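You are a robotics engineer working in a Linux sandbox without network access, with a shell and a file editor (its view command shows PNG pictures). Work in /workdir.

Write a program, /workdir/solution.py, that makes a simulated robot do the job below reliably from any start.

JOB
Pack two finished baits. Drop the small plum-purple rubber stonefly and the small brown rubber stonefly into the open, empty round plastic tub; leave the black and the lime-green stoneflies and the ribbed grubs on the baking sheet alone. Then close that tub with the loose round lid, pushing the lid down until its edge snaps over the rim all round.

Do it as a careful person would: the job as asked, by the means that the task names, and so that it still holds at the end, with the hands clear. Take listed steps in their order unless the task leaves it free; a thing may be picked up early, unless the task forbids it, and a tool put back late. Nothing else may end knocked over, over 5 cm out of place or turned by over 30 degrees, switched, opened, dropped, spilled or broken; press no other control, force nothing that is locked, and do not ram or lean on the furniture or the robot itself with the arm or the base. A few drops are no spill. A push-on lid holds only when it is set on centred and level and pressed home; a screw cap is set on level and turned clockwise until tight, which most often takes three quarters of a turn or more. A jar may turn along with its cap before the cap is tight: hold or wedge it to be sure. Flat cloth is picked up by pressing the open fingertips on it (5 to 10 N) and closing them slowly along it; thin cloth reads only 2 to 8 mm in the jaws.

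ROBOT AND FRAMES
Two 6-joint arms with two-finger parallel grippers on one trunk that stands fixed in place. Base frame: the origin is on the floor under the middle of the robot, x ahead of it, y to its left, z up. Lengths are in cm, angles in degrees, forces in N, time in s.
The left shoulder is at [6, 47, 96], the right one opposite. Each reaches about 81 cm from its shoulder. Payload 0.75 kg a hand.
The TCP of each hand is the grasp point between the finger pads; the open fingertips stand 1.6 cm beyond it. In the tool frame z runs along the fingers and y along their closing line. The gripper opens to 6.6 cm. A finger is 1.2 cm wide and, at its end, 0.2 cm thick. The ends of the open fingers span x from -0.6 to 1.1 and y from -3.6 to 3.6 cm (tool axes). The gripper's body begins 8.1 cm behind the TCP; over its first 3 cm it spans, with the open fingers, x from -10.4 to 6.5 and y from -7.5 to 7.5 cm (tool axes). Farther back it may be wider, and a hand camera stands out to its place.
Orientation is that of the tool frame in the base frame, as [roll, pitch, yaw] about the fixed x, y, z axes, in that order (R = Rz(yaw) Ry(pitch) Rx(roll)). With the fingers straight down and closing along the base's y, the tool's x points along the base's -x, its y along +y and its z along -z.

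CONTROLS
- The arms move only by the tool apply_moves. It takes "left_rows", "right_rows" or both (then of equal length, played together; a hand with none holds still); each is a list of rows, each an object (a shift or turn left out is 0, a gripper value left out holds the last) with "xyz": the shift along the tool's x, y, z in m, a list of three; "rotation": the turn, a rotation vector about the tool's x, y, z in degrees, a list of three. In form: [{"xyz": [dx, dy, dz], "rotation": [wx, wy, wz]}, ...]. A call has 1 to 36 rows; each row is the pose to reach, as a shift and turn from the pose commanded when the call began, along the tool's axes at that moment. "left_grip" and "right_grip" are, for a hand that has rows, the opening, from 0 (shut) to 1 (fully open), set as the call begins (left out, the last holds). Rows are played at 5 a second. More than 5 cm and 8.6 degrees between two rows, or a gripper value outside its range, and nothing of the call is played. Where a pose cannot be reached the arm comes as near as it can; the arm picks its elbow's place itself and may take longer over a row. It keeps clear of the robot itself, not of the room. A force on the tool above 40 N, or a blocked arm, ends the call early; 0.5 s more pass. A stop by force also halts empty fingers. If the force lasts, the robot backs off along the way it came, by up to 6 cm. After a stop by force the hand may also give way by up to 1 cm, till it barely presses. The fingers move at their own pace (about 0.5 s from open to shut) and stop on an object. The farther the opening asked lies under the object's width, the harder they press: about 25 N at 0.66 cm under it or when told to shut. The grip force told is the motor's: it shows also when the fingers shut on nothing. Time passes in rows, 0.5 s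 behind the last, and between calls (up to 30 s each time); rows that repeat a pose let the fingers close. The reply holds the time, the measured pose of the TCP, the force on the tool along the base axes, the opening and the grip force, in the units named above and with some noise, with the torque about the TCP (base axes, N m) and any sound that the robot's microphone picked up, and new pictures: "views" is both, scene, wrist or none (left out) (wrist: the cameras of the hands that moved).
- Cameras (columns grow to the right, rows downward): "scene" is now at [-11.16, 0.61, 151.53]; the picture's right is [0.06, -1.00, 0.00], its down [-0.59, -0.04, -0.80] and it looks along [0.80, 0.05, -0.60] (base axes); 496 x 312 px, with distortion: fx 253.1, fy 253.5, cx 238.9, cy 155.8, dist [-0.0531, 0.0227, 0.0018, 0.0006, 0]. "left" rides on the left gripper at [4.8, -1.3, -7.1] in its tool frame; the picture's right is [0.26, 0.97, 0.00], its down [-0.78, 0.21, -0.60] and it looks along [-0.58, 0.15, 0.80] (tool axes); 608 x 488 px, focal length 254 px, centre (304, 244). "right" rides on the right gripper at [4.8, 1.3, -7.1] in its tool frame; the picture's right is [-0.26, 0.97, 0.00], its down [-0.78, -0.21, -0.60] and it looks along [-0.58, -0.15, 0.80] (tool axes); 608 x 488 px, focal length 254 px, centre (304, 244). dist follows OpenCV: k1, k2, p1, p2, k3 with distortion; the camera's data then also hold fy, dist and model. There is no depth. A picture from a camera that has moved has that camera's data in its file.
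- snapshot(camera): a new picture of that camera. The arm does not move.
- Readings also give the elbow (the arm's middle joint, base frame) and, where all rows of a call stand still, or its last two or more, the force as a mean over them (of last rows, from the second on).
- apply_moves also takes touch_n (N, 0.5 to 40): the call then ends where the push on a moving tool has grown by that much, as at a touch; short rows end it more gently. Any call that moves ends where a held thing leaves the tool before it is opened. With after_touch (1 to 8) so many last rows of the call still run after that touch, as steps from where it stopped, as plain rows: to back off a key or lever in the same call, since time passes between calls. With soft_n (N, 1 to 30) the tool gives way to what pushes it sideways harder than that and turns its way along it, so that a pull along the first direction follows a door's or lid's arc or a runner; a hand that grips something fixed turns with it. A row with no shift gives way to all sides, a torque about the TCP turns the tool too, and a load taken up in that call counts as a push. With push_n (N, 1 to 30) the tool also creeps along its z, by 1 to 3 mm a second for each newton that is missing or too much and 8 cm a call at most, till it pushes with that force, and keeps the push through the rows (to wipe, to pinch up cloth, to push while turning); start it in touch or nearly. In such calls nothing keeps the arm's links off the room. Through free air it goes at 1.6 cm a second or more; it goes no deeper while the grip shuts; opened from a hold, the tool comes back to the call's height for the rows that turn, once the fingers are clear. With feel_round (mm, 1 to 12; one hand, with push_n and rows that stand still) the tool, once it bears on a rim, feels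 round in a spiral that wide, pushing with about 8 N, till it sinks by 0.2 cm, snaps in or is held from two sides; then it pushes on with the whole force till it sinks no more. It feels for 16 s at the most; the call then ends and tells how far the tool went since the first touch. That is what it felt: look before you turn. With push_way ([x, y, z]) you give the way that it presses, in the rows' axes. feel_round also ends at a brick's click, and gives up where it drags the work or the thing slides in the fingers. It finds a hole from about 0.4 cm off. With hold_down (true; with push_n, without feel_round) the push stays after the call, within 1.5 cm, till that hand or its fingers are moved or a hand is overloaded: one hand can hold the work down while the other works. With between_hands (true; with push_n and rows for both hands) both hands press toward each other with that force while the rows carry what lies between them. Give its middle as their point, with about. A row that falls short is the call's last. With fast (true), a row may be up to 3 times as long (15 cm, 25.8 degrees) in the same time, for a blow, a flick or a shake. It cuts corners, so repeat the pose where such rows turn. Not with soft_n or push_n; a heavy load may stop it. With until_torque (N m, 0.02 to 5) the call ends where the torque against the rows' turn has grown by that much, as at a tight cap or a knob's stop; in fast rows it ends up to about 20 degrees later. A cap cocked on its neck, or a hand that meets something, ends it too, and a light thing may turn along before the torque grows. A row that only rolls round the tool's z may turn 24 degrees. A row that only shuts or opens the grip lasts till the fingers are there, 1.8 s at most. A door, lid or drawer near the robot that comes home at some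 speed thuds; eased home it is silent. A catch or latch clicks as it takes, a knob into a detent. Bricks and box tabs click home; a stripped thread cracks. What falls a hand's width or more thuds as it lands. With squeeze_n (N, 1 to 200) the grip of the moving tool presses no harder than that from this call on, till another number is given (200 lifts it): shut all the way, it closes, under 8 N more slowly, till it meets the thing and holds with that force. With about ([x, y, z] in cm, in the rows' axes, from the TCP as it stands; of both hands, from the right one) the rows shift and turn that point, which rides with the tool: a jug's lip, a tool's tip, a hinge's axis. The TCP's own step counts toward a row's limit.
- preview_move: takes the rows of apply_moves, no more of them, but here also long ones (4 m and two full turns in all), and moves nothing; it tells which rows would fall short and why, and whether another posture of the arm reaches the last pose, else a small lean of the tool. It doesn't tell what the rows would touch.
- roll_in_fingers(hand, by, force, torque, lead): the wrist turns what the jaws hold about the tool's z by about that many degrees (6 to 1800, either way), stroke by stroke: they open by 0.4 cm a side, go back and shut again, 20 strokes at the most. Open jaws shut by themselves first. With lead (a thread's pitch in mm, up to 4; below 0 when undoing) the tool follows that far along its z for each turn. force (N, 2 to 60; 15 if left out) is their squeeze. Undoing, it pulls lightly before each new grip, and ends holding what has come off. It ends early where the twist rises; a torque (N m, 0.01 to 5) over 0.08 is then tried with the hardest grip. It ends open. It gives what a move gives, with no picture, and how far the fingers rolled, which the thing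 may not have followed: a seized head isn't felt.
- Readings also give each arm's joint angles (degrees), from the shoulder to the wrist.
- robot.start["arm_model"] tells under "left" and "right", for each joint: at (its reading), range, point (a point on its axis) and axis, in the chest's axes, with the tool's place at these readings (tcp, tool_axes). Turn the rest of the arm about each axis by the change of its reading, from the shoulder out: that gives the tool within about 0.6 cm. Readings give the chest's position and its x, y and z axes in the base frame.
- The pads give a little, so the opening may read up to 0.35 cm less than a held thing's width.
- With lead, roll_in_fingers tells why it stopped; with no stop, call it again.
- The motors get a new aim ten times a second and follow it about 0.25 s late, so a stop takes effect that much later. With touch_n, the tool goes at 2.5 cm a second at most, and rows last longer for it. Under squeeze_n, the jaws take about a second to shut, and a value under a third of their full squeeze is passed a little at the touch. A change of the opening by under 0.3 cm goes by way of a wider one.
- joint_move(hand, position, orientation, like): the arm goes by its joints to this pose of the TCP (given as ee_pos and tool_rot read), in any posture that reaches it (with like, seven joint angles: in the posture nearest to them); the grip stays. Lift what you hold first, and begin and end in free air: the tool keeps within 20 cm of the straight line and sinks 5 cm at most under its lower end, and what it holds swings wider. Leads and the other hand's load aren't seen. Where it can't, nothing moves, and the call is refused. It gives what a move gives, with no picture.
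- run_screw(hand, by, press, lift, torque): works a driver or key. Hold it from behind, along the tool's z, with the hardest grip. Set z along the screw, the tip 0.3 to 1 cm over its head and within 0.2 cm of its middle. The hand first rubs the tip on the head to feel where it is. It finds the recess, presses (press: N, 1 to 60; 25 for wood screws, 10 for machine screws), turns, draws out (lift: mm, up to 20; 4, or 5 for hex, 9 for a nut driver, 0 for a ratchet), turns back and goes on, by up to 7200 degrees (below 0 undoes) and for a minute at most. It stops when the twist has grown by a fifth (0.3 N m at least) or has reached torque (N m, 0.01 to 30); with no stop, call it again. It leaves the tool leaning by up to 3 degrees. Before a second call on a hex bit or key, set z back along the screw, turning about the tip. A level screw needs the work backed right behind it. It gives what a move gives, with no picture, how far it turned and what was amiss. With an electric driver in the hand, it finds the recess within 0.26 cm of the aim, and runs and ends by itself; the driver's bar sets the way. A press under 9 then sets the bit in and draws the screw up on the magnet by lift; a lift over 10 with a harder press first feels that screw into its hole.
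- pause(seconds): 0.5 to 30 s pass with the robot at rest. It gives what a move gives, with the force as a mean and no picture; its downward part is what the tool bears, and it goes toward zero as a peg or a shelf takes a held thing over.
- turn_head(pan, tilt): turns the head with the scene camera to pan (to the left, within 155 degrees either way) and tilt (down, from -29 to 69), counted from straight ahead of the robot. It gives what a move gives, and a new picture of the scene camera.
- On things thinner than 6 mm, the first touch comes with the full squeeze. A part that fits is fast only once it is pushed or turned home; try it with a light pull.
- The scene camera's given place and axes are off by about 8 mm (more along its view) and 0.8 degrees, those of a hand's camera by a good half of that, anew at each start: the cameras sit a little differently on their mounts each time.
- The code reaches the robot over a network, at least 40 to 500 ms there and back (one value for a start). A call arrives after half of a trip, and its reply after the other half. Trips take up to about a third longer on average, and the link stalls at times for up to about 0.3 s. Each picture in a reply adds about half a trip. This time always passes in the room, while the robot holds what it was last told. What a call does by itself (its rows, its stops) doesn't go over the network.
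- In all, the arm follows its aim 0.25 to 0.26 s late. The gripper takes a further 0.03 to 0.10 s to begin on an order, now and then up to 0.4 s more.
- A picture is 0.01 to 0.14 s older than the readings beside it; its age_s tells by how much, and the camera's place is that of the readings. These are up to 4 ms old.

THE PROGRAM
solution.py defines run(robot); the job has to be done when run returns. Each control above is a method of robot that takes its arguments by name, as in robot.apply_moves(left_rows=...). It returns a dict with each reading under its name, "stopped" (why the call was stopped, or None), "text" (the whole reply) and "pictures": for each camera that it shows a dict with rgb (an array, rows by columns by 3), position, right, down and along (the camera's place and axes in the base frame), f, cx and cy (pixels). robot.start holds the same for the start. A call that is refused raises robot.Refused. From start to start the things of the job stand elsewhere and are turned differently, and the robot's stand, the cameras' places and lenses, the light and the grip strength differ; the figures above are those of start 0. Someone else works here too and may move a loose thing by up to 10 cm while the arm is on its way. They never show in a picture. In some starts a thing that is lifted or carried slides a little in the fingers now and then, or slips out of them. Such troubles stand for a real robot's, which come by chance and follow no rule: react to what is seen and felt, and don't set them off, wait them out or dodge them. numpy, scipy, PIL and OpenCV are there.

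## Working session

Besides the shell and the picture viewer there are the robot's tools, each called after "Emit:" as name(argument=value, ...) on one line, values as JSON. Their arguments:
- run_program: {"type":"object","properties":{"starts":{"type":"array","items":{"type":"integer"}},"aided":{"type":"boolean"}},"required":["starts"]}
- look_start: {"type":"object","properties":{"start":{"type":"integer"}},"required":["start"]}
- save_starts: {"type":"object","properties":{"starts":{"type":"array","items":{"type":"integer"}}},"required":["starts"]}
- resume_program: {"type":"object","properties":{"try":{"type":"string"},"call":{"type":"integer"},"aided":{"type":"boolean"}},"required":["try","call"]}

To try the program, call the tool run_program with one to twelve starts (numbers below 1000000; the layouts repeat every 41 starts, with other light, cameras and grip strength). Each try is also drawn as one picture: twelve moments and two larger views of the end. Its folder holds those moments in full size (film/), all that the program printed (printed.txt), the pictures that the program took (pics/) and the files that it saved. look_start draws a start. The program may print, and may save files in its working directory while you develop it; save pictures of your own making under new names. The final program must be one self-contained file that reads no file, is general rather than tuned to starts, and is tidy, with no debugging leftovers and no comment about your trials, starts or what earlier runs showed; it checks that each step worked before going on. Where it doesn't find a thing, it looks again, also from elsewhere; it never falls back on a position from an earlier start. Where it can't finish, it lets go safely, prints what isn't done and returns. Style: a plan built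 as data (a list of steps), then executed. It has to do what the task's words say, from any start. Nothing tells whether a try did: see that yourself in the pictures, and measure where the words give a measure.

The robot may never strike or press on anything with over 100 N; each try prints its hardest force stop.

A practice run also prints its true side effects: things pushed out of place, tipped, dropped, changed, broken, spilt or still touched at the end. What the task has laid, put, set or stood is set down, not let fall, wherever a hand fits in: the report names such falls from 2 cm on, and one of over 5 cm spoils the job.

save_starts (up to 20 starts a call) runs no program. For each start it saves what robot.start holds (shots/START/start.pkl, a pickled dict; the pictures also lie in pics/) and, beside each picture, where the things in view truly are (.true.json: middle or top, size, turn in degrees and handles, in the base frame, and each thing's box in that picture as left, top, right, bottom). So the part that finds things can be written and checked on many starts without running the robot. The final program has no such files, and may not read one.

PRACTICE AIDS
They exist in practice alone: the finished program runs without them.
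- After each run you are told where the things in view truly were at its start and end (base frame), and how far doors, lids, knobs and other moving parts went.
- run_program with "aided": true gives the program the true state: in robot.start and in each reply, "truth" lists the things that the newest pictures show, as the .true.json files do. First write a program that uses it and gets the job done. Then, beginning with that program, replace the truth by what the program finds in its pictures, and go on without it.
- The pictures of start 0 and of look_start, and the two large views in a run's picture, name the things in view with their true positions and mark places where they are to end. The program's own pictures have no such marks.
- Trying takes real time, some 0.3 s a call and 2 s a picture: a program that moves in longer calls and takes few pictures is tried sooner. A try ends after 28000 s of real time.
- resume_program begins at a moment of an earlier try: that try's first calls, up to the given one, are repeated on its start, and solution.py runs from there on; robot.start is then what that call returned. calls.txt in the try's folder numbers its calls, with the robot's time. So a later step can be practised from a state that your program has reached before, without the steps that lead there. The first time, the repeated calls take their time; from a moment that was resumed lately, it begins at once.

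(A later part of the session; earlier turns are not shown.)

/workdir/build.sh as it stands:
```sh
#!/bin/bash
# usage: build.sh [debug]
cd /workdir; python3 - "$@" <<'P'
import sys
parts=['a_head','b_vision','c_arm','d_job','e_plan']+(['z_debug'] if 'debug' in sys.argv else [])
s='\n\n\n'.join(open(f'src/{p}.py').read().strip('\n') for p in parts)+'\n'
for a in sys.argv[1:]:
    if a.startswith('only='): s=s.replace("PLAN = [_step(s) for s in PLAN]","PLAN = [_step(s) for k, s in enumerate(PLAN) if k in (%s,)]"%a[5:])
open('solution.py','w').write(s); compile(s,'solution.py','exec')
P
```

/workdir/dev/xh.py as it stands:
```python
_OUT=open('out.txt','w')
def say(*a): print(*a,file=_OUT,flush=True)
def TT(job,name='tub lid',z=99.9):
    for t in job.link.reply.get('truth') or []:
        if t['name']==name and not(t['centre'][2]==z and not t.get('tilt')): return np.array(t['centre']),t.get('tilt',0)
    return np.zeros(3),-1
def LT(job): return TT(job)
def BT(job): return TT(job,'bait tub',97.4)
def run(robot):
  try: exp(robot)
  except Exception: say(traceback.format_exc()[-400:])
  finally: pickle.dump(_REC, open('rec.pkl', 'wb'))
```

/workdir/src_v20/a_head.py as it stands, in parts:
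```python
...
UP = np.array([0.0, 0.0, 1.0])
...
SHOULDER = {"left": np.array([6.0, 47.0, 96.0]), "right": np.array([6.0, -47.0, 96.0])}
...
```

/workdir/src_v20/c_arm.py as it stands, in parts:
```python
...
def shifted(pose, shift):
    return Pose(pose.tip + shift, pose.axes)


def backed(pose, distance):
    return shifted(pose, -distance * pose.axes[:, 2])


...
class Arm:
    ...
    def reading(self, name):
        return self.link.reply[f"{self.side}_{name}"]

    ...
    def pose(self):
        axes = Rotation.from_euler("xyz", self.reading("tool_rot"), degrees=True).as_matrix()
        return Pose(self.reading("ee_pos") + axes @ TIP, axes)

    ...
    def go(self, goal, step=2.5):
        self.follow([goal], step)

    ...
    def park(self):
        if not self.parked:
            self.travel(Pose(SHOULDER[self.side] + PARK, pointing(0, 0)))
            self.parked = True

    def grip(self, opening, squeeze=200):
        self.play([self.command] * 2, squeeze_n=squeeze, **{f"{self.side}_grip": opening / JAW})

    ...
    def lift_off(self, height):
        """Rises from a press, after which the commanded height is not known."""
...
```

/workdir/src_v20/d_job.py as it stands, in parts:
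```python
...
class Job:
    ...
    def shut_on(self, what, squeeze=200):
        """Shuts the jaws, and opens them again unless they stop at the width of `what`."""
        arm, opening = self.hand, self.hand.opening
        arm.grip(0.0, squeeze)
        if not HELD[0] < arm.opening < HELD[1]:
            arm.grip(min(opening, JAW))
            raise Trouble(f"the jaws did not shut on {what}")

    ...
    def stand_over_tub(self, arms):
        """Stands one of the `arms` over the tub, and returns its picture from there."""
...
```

View /workdir/dev/a.png

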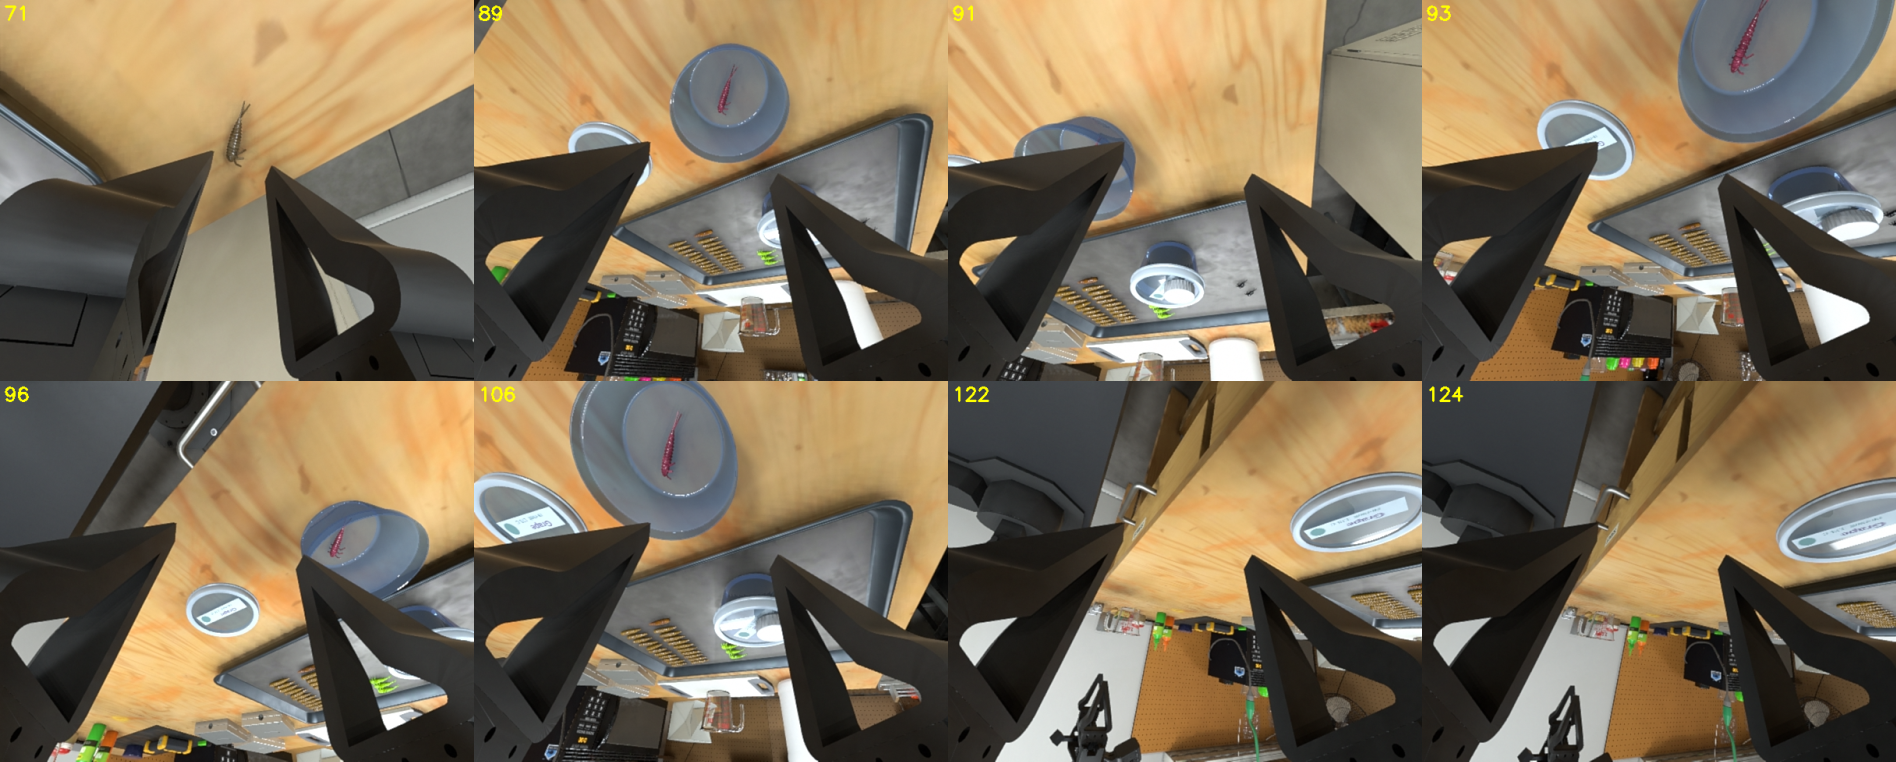

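```bash
cd /workdir; grep -n "turn_head" runs/082_start40/calls.txt | head -4; cat > solution.py <<'EOF'
def run(robot):
    for pan, tilt in ((0, 45), (40, 45), (50, 69), (90, 60), (0, 69)):
        r = robot.turn_head(pan=pan, tilt=tilt)
        print(pan, tilt, [(t["name"], t["centre"]) for t in r["truth"] if "brown" in t["name"]])
    r = robot.snapshot(camera="left")
    print([(t["name"], t["centre"]) for t in r["truth"] if "brown" in t["name"]])
    for p in ([45, 45, 110], [52, 36, 108], [45, 60, 105]):
        robot.joint_move(hand="left", position=p, orientation=[180, 0, 180])
        r = robot.snapshot(camera="left")
        print(p, [(t["name"], t["centre"]) for t in r["truth"] if "brown" in t["name"]])
EOF
```

```text
5:5 7.0 s turn_head
46:46 81.7 s turn_head
67:67 119.6 s turn_head
103:103 209.3 s turn_head
```

Emit:
resume_program(try="082_start40", call=67, aided=true)

```text
start 40: the program ran to its end; ended at 132 s after 12 calls; force stops 0; side effects: none; picture: runs/083_start40/film.png
truly, at the start (base frame, cm): plum stonefly middle [42.3, 33.0, 94.3], turned 56.0 degrees; bait tub middle [42.0, 13.9, 97.0], turned -1.0 degrees; brown stonefly middle [49.4, 23.4, 94.3], turned 62.0 degrees; jug cap middle [61.9, 17.0, 101.2], turned -90.0 degrees; tool drawer middle [43.6, -32.4, 83.5], slid to 0.0 (shut 0.0, open 30.0); tub lid middle [62.9, 14.7, 99.9], turned -90.0 degrees; plastisol puck middle [62.9, 14.7, 96.7], turned -90.0 degrees; bait tub middle [62.9, 14.7, 97.4], turned -90.0 degrees; hook drawer middle [43.6, 10.4, 83.5], slid to 0.0 (shut 0.0, open 30.0); tub lid middle [42.0, -5.0, 94.6], turned -90.0 degrees; chartreuse bottle cap middle [56.0, -82.0, 108.0], turned -90.0 degrees
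truly, at the end (base frame, cm): plum stonefly middle [41.9, 13.5, 94.7], turned -46.0 degrees; bait tub middle [42.0, 13.9, 97.0], turned -1.0 degrees; brown stonefly middle [55.2, 18.4, 28.8], turned 122.0 degrees; tool drawer middle [43.6, -32.4, 83.5], slid to 0.0 (shut 0.0, open 30.0); chartreuse bottle cap middle [56.0, -82.0, 108.0], turned -90.0 degrees
truly, parts that move: tool drawer slides from 0 (shut) to 300 (open) mm: 0 at the start, 0 to 0 on the way, 0 at the end; hook drawer slides from 0 (shut) to 300 (open) mm: 0 at the start, 0 to 0 on the way, 0 at the end
0 45 [('brown stonefly', [55.2, 18.4, 28.8])]
40 45 [('brown stonefly', [55.2, 18.4, 28.8])]
50 69 [('brown stonefly', [55.2, 18.4, 28.8])]
90 60 [('brown stonefly', [55.2, 18.4, 28.8])]
0 69 [('brown stonefly', [55.2, 18.4, 28.8])]
[]
[45, 45, 110] []
[52, 36, 108] []
[45, 60, 105] [('brown stonefly', [55.2, 18.4, 28.8])]
```

```bash
cd /workdir; cp dev/final_v20.py solution.py; ls runs | tail -2; ls runs/083*/pics | grep png | tr '\n' ' '
```

```text
082_start40
083_start40
086_scene.png 087_scene.png 088_scene.png 089_scene.png 090_scene.png 091_scene.png 092_left.png 094_left.png 096_left.png 098_left.png 
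```

```bash
cd /workdir; sed -n 46,68p runs/082_start40/calls.txt | tr '\n' ';'; echo; cat src/z_debug.py | head -60; grep -h "grasp_force" -r dev/*.py | head -3
```

```text
46 81.7 s turn_head;47 87.5 s apply_moves;48 89.5 s apply_moves;49 89.6 s snapshot;50 92.8 s apply_moves;51 92.9 s snapshot;52 97.2 s apply_moves;53 97.3 s snapshot;54 98.7 s apply_moves;55 100.7 s apply_moves;56 100.8 s snapshot;57 102.3 s apply_moves;58 105.5 s apply_moves;59 106.7 s apply_moves;60 109.0 s apply_moves;61 110.2 s apply_moves;62 111.2 s apply_moves;63 112.0 s joint_move;64 114.0 s apply_moves;65 115.4 s apply_moves;66 118.6 s apply_moves;67 119.6 s turn_head;68 125.7 s apply_moves;
# ---------------------------------------------------------------- DEBUG TAIL
import pickle, traceback, time as _time
np.set_printoptions(precision=2, suppress=True, linewidth=220)
_LOG = open('log.txt', 'w'); _REC = []; _S = dict(n=0, truth={}, step='', job=None)
def log(*a): print(*a, file=_LOG, flush=True)
def _truth(reply):
    T = {}
    for t in reply.get('truth') or []:
        n = t['name']
        if n in ('plum stonefly', 'brown stonefly'): T[n[:-9]] = t
        elif n in ('tub lid', 'bait tub'):
            if t.get('yaw') == _S.get('fixed_yaw', 999): continue
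            T.setdefault(n[-3:] + '_all', []).append(t)
    return T
def _tstr(reply):
    out = []
    for t in reply.get('truth') or []:
        n = t['name']
        if n in ('plum stonefly', 'brown stonefly'): out.append('%s%s y%d' % (n[:2], t['centre'], t.get('yaw', 0)))
        elif n in ('tub lid', 'bait tub'):
            z = t['centre'][2]
            if (n == 'bait tub' and z == 97.4 or n == 'tub lid' and z == 99.9) and not t.get('tilt'): continue
            out.append('%s%s t%s' % (n[-3:], t['centre'], t.get('tilt')))
    return ' '.join(out)
_call = Link.call
def call(self, control, **a):
    r = _call(self, control, **a); _S['n'] += 1
    side = a.get('hand') or ('left' if 'left_rows' in a else 'right' if 'right_rows' in a else a.get('camera'))
    extra = [l for l in r['text'].split('\n') if l.startswith(('heard', 'stopped')) or 'short' in l]
    if control in ('snapshot', 'turn_head'): log('#%d' % _S['n'], control, side, _tstr(r))
    elif side in SHOULDER:
        arm = [x for x in _S['job'].arms if x.side == side][0]
        o = {k: v for k, v in a.items() if k in ('push_n',) or k.endswith('_grip')}
        log('#%d' % _S['n'], 't%.0f' % r['time'], side[0], 'jm' if control == 'joint_move' else 'r%d' % len(a[side + '_rows']), o or '', 'tip', arm.pose.tip, 'op', r[side + '_opening'], r[side + '_force'] if 'push_n' in a else '', 'q', arm.joints(arm.pose).round(), *extra)
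    return r
Link.call = call
_go = Arm.go
def go(self, goal, *a, **k):
    _go(self, goal, *a, **k); log('     err', self.pose.tip - goal.tip, turn_vector(self.pose.axes @ goal.axes.T).round(1))
Arm.go = go
_look = Arm.look
def look(self):
    v = _look(self); _keep('look', v, (), {}); return v
Arm.look = look
def _png(view):
    if 'png' not in view.__dict__: view.png = cv2.imencode('.png', view.lens['rgb'])[1]
    return view.png
def _keep(name, view, a, k, out=None):
    job = _S['job']
    _REC.append(dict(f=name, n=_S['n'], step=_S['step'], side=job.hand.side, pose=tuple(job.hand.pose), opening=job.hand.opening, mount=job.hand.mount,
                     lens={x: y for x, y in view.lens.items() if x != 'rgb'}, position=view.position, axes=view.axes, 
                     png=_png(view), hidden=cv2.imencode('.png', view.hidden)[1], args=[tuple(x) if isinstance(x, tuple) else x for x in a], kw=k, out=tuple(out) if isinstance(out, tuple) else None, truth=job.link.reply.get('truth')))
def _wrap(name, show):
    f = globals()[name]
    def g(*a, **k):
        t = _time.process_time(); r = f(*a, **k)
        view = a[0]; job = _S['job']
        log('   ', name, show(r), '%.1fs' % (_time.process_time() - t))
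        if name != 'mount_offset': _keep(name, view, a[1:], k, r)
        return r
    log(tag,r['time'],'cmd',A.p.round(2),'meas',m,'dR',Rot.from_matrix(Rm@A.R.T).as_rotvec(degrees=True).round(1),'F',r[s+'_force'],'op',r[s+'_opening'],r[s+'_grasp_force'],'J',joints(r,s),t,extra)
            out.append('F%.0f'%arm.reading('grasp_force')); note()
```

```bash
cd /workdir; cat > dev/x25.py <<'EOF'
def exp(robot):
    pics={s:robot.snapshot(camera=s)['pictures'][s] for s in SHOULDER}
    robot.start['pictures']=pics
    job=Job(robot); arm=job.hand=job.arms[0]; arm.command=shifted(arm.pose,-0.2*UP); job.arms[1].parked=True
    job.tub=np.array([42.,14.,94.]); above=backed(arm.pose,11); job.way_back=True
    try:
        job.shut_on('fly',SQ); print('op',arm.opening,'F',arm.reading('grasp_force'),arm.pose.tip)
        arm.lift_off(2.0); arm.go(above); print('op',arm.opening,'F',arm.reading('grasp_force'))
        job.stand_over_tub([arm]); print('held',arm.opening)
    except Trouble as t: print(str(t)[:90],arm.pose.tip)
    job.way_back=None; arm.parked=False; arm.park()
    r=robot.turn_head(pan=20,tilt=55); print([(t['centre']) for t in r['truth'] if 'brown' in t['name']])
EOF
./build.sh debug; (cat dev/xh.py dev/x25.py; echo SQ=15) >> solution.py
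```

```text
(no output)
```

Emit:
resume_program(try="082_start40", call=59, aided=true)

```text
start 40: the program ran to its end; ended at 124 s after 11 calls; force stops 0; side effects: stonefly brown is still touched; picture: runs/084_start40/film.png
truly, at the start (base frame, cm): plum stonefly middle [42.3, 33.0, 94.3], turned 56.0 degrees; bait tub middle [42.0, 13.9, 97.0], turned -1.0 degrees; brown stonefly middle [49.4, 23.4, 94.3], turned 62.0 degrees; jug cap middle [61.9, 17.0, 101.2], turned -90.0 degrees; tool drawer middle [43.6, -32.4, 83.5], slid to 0.0 (shut 0.0, open 30.0); tub lid middle [62.9, 14.7, 99.9], turned -90.0 degrees; plastisol puck middle [62.9, 14.7, 96.7], turned -90.0 degrees; bait tub middle [62.9, 14.7, 97.4], turned -90.0 degrees; hook drawer middle [43.6, 10.4, 83.5], slid to 0.0 (shut 0.0, open 30.0); tub lid middle [42.0, -5.0, 94.6], turned -90.0 degrees; chartreuse bottle cap middle [56.0, -82.0, 108.0], turned -90.0 degrees
truly, at the end (base frame, cm): plum stonefly middle [41.9, 13.5, 94.7], turned -46.0 degrees; bait tub middle [42.0, 13.9, 97.0], turned -1.0 degrees; brown stonefly middle [29.9, 46.9, 116.5], turned -2.0 degrees; tool drawer middle [43.6, -32.4, 83.5], slid to 0.0 (shut 0.0, open 30.0); chartreuse bottle cap middle [56.0, -82.0, 108.0], turned -90.0 degrees
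truly, parts that move: tool drawer slides from 0 (shut) to 300 (open) mm: 0 at the start, 0 to 0 on the way, 0 at the end; hook drawer slides from 0 (shut) to 300 (open) mm: 0 at the start, 0 to 0 on the way, 0 at the end
op 0.68 F 23.1 [44.63 33.05 94.  ]
op 0.67 F 22.9
held 0.67
[[29.9, 46.9, 116.5]]
```

```bash
cd /workdir; ./build.sh debug; (cat dev/xh.py dev/x25.py; echo SQ=3) >> solution.py
```

```text
(no output)
```

Emit:
resume_program(try="082_start40", call=59, aided=true)

```text
start 40: the program ran to its end; ended at 120 s after 6 calls; force stops 0; side effects: none; picture: runs/085_start40/film.png
truly, at the start (base frame, cm): plum stonefly middle [42.3, 33.0, 94.3], turned 56.0 degrees; bait tub middle [42.0, 13.9, 97.0], turned -1.0 degrees; brown stonefly middle [49.4, 23.4, 94.3], turned 62.0 degrees; jug cap middle [61.9, 17.0, 101.2], turned -90.0 degrees; tool drawer middle [43.6, -32.4, 83.5], slid to 0.0 (shut 0.0, open 30.0); tub lid middle [62.9, 14.7, 99.9], turned -90.0 degrees; plastisol puck middle [62.9, 14.7, 96.7], turned -90.0 degrees; bait tub middle [62.9, 14.7, 97.4], turned -90.0 degrees; hook drawer middle [43.6, 10.4, 83.5], slid to 0.0 (shut 0.0, open 30.0); tub lid middle [42.0, -5.0, 94.6], turned -90.0 degrees; chartreuse bottle cap middle [56.0, -82.0, 108.0], turned -90.0 degrees
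truly, at the end (base frame, cm): bait tub middle [42.0, 13.9, 97.0], turned -1.0 degrees; brown stonefly middle [44.7, 32.6, 94.3], turned 34.0 degrees; tool drawer middle [43.6, -32.4, 83.5], slid to 0.0 (shut 0.0, open 30.0); chartreuse bottle cap middle [56.0, -82.0, 108.0], turned -90.0 degrees
truly, parts that move: tool drawer slides from 0 (shut) to 300 (open) mm: 0 at the start, 0 to 0 on the way, 0 at the end; hook drawer slides from 0 (shut) to 300 (open) mm: 0 at the start, 0 to 0 on the way, 0 at the end
the jaws did not shut on fly [44.66 33.01 94.04]
[[44.7, 32.6, 94.3]]
```

```bash
cd /workdir; cat > dev/x26.py <<'EOF'
def exp(robot):
    pics={s:robot.snapshot(camera=s)['pictures'][s] for s in SHOULDER}
    robot.start['pictures']=pics
    job=Job(robot); arm=job.hand=job.arms[0]; arm.command=shifted(arm.pose,-0.2*UP); job.arms[1].parked=True
    job.tub=np.array([42.,14.,94.]); above=backed(arm.pose,11); job.way_back=True
    def st(t): print(t,'t %.1f op'%job.link.reply['time'],arm.opening,'F',arm.reading('grasp_force'),end=' | ')
    for sq in (5,7,8,10,15,200):
        arm.grip(0,sq); st('shut%d'%sq); arm.grip(0,sq); st('again'); arm.grip(2.0); print()
    arm.grip(0,15)
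    for sq in (8,5,3,2):
        arm.grip(0,sq); st('relax%d'%sq)
    print()
    try:
        arm.lift_off(2.0); st('lift'); arm.go(above); st('above')
        job.stand_over_tub([arm]); st('tub')
    except Trouble as t: print(str(t)[:90],arm.pose.tip)
EOF
./build.sh debug; (cat dev/xh.py dev/x26.py) >> solution.py
```

```text
(no output)
```

Emit:
resume_program(try="082_start40", call=59, aided=true)

```text
start 40: the program ran to its end; ended at 151 s after 31 calls; force stops 0; side effects: stonefly brown is still touched; picture: runs/086_start40/film.png
truly, at the start (base frame, cm): plum stonefly middle [42.3, 33.0, 94.3], turned 56.0 degrees; bait tub middle [42.0, 13.9, 97.0], turned -1.0 degrees; brown stonefly middle [49.4, 23.4, 94.3], turned 62.0 degrees; jug cap middle [61.9, 17.0, 101.2], turned -90.0 degrees; tool drawer middle [43.6, -32.4, 83.5], slid to 0.0 (shut 0.0, open 30.0); tub lid middle [62.9, 14.7, 99.9], turned -90.0 degrees; plastisol puck middle [62.9, 14.7, 96.7], turned -90.0 degrees; bait tub middle [62.9, 14.7, 97.4], turned -90.0 degrees; hook drawer middle [43.6, 10.4, 83.5], slid to 0.0 (shut 0.0, open 30.0); tub lid middle [42.0, -5.0, 94.6], turned -90.0 degrees; chartreuse bottle cap middle [56.0, -82.0, 108.0], turned -90.0 degrees
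truly, at the end (base frame, cm): plum stonefly middle [41.9, 13.5, 94.7], turned -46.0 degrees; bait tub middle [42.0, 13.9, 97.0], turned -1.0 degrees; brown stonefly middle [41.3, 14.4, 108.3], turned -44.0 degrees; jug cap middle [61.9, 17.0, 101.2], turned -90.0 degrees; tub lid middle [62.9, 14.7, 99.9], turned -90.0 degrees; tub lid middle [42.0, -5.0, 94.6], turned -90.0 degrees; plastisol puck middle [62.9, 14.7, 96.7], turned -90.0 degrees; bait tub middle [62.9, 14.7, 97.4], turned -90.0 degrees; hook drawer middle [43.6, 10.4, 83.5], slid to 0.0 (shut 0.0, open 30.0); amber grub middle [65.3, -3.8, 94.9]; baking sheet middle [72.0, 5.6, 95.2], turned -88.0 degrees; olive grub middle [68.0, -4.6, 94.9], turned -88.0 degrees; olive grub middle [70.0, -4.6, 94.9], turned -88.0 degrees; black stonefly middle [75.5, 24.9, 94.7], turned -35.0 degrees; tool drawer middle [43.6, -32.4, 83.5], slid to 0.0 (shut 0.0, open 30.0); olive grub middle [72.0, -5.0, 94.9], turned -88.0 degrees
truly, parts that move: tool drawer slides from 0 (shut) to 300 (open) mm: 0 at the start, 0 to 0 on the way, 0 at the end; hook drawer slides from 0 (shut) to 300 (open) mm: 0 at the start, 0 to 0 on the way, 0 at the end
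shut5 t 112.7 op 1.54 F 3.1 | again t 113.7 op 1.54 F 3.4 | 
shut7 t 117.6 op 0.66 F 23.6 | again t 118.5 op 0.66 F 24.1 | 
shut8 t 121.5 op 0.72 F 6.1 | again t 122.5 op 0.72 F 6.5 | 
shut10 t 125.5 op 0.66 F 23.9 | again t 126.4 op 0.66 F 24.0 | 
shut15 t 129.8 op 0.65 F 13.6 | again t 130.8 op 0.65 F 13.3 | 
shut200 t 133.6 op 0.65 F 33.4 | again t 134.6 op 0.65 F 33.0 | 
relax8 t 138.9 op 0.67 F 15.5 | relax5 t 139.9 op 0.67 F 15.6 | relax3 t 140.9 op 0.67 F 15.6 | relax2 t 141.9 op 0.67 F 15.1 | 
lift t 144.6 op 0.67 F 15.4 | above t 146.6 op 0.67 F 15.7 | tub t 150.6 op 0.67 F 15.3 |
```

```bash
cd /workdir && cp dev/final_v20.py solution.py && md5sum solution.py && wc -l solution.py && ls runs | tail -30 && ls runs/082_start30
```

```text
5dbec12935edfe01c148b42066fad174  solution.py
1520 solution.py
079_start378
079_start419
080_start257
080_start260
080_start265
081_start264
081_start267
081_start268
081_start271
081_start272
081_start273
081_start274
081_start294
081_start305
081_start460
082_start30
082_start31
082_start32
082_start33
082_start34
082_start35
082_start36
082_start37
082_start38
082_start39
082_start40
083_start40
084_start40
085_start40
086_start40
calls.txt
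film
film.png
pics
printed.txt
solution.py
```

View /workdir/runs/082_start30/film.png

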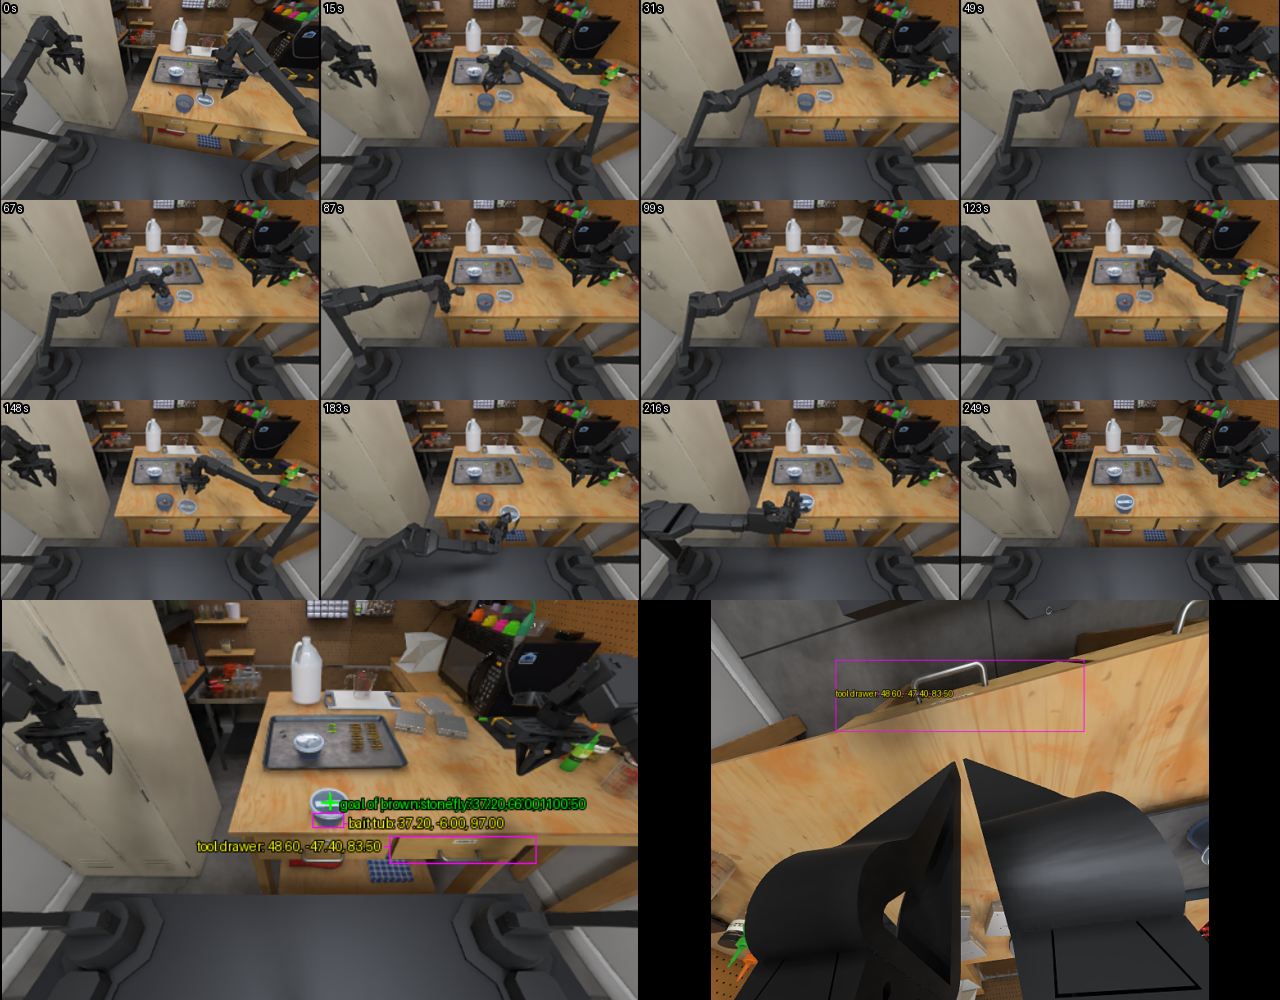

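```bash
cd /workdir && ls runs/082_start30/film runs/082_start30/pics | head -120; cat runs/082_start30/printed.txt; cat dev/pm.py
```

```text
runs/082_start30/film:
00_0s.png
01_15s.png
02_31s.png
03_49s.png
04_67s.png
05_87s.png
06_99s.png
07_123s.png
08_148s.png
09_183s.png
10_216s.png
11_249s.png

runs/082_start30/pics:
000_left.json
000_left.png
000_right.json
000_right.png
000_scene.json
000_scene.png
006_scene.json
006_scene.png
009_right.json
009_right.png
013_left.json
013_left.png
016_left.json
016_left.png
020_left.json
020_left.png
031_left.json
031_left.png
043_left.json
043_left.png
053_left.json
053_left.png
056_left.json
056_left.png
058_left.json
058_left.png
062_left.json
062_left.png
074_left.json
074_left.png
084_left.json
084_left.png
088_right.json
088_right.png
102_right.json
102_right.png
104_right.json
104_right.png
117_right.json
117_right.png
123_left.json
123_left.png
125_left.json
125_left.png
128_left.json
128_left.png
131_left.json
131_left.png
133_left.json
133_left.png
136_left.json
136_left.png
138_left.json
138_left.png
140_left.json
140_left.png
142_left.json
142_left.png
155_left.json
155_left.png
162_right.json
162_right.png
done
import sys,glob; sys.path.insert(0,'dev'); from rec import *
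run,cols,scale=sys.argv[1],int(sys.argv[2]),float(sys.argv[3])
montage([label(cv2.imread(glob.glob('%s/pics/%03d_*.png'%(run,int(n)))[0]),n) for n in sys.argv[4:]],cols,scale)
```

```bash
cd /workdir && for s in 30 31 32 33 34 35 36 37 38 39; do echo $s: $(ls runs/082_start$s/pics/*.png | xargs -n1 basename | sed 's/.png//; s/_left/L/; s/_right/R/; s/_scene/S/' | tr '\n' ' '); done; cat src/e_plan.py
```

```text
30: 000L 000R 000S 006S 009R 013L 016L 020L 031L 043L 053L 056L 058L 062L 074L 084L 088R 102R 104R 117R 123L 125L 128L 131L 133L 136L 138L 140L 142L 155L 162R
31: 000L 000R 000S 008S 011L 014L 016L 020L 033L 043L 045L 048L 051L 064L 077S 081L 083L 086L 089L 101L 113L 117R 119R 133R 135R 149R 154R 156R 158R 162R 164R 167R 169R 171R 174R 186R 193L
32: 000L 000R 000S 005S 008R 012L 017R 020R 030R 041R 044R 054R 058L 061L 064L 075L 088L 097L 101R 115R 117R 130R 136L 138L 141L 144L 146L 149L 151L 153L 155L 168L 173L
33: 000L 000R 000S 006S 009L 011L 014L 017L 030L 040L 043L 045L 049L 062L 072L 076R 090R 093R 106R 112L 114L 116L 119L 122L 124L 127L 129L 131L 133L 146L 152L
34: 000L 000R 000S 008S 011R 013R 016R 019R 029R 042R 055R 057R 068R 072L 075L 079L 091L 101L 105R 119R 121R 134R 139R 141R 144R 147R 149R 152R 154R 156R 158R 171R 176R
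35: 000L 000R 000S 006S 009L 011L 014L 017L 031L 042L 045L 048L 051L 054L 060S 064L 066L 069L 072L 083L 097L 106L 110R 123R 126R 139R 149L 151L 153L 157L 159L 163L 165L 167L 169L 182L 187L
36: 000L 000R 000S 006S 009L 011L 014L 017L 030L 040L 043L 045L 049L 062L 073L 077R 080R 094R 096R 110R 116L 118L 120L 124L 126L 128L 131L 133L 135L 140L 152L 158L 160L
37: 000L 000R 000S 006S 009L 011L 014L 017L 030L 041L 043L 046L 049L 062L 074L 078R 092R 095R 108R 114L 117L 119L 122L 125L 127L 129L 131L 134L 146L 152L 154L
38: 000L 000R 000S 006S 009L 011L 014L 017L 031L 041L 044L 046L 050L 063L 073L 077R 092R 095R 108R 114L 117L 119L 122L 125L 127L 129L 132L 134L 147L 152L
39: 000L 000R 000S 006S 009R 011R 014R 017R 027R 040R 050R 055L 057L 061L 074L 084L 088R 102R 104R 117R 122R 125R 127R 130R 133R 135R 137R 139R 142R 154R 160R
# ---------------------------------------------------------------- the plan

Step = namedtuple("Step", "name action arguments again")  # again: the step to go back to

PLAN = [
    Step("find the things", Job.survey, (), "find the things"),
    Step("look into the tub", Job.look_into_tub, (), "find the things"),
    Step("pick up the plum stonefly", Job.pick_fly, ("plum",), "find the things"),
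    Step("drop the plum stonefly", Job.drop_fly, ("plum",), "find the things"),
    Step("pick up the brown stonefly", Job.pick_fly, ("brown",), "find the things"),
    Step("drop the brown stonefly", Job.drop_fly, ("brown",), "find the things"),
    Step("slide the lid near the edge", Job.slide_lid_near_edge, (), "find the things"),
    Step("slide the lid over the edge", Job.slide_lid_over_edge, (), "find the things"),
    Step("pinch the lid", Job.pinch_lid, (), "find the things"),
    Step("hook the lid on the tub", Job.hook_lid, (), "look at the lid"),
    Step("let the lid down", Job.let_lid_down, (), "look at the lid"),
    Step("look at the lid", Job.sight_lid, (), "find the things"),
    Step("level the lid", Job.level_lid, (), "keep the tub in its place"),
    Step("keep the tub in its place", Job.return_tub, (), "press the lid home"),
    Step("press the lid home", Job.press_lid, (), "look at the lid"),
]


def worked(name, action, *arguments):
    """Does the action; a picture that defeats the reckoning counts as a trouble like any other."""
    try:
        action(*arguments)
    except (Trouble, ValueError, IndexError, cv2.error) as trouble:
        print(f"{name}: {trouble}")
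        return False
    return True


def run(robot):
    job, names = Job(robot), [step.name for step in PLAN]
    index = 0
    while index < len(PLAN) and job.failures[names[index]] < ATTEMPTS:
        step = PLAN[index]
        if worked(step.name, step.action, job, *step.arguments):
            job.failures[step.name] = 0
            index += 1
            continue
        worked("let go", job.let_go)
        job.failures[step.name] += 1
        if job.failures[step.name] < ATTEMPTS:
            index = names.index(step.again)
    for arm in job.arms:
        worked("clear the hand", arm.park)
    print("not done: " + ", ".join(names[index:]) if index < len(PLAN) else "done")
```

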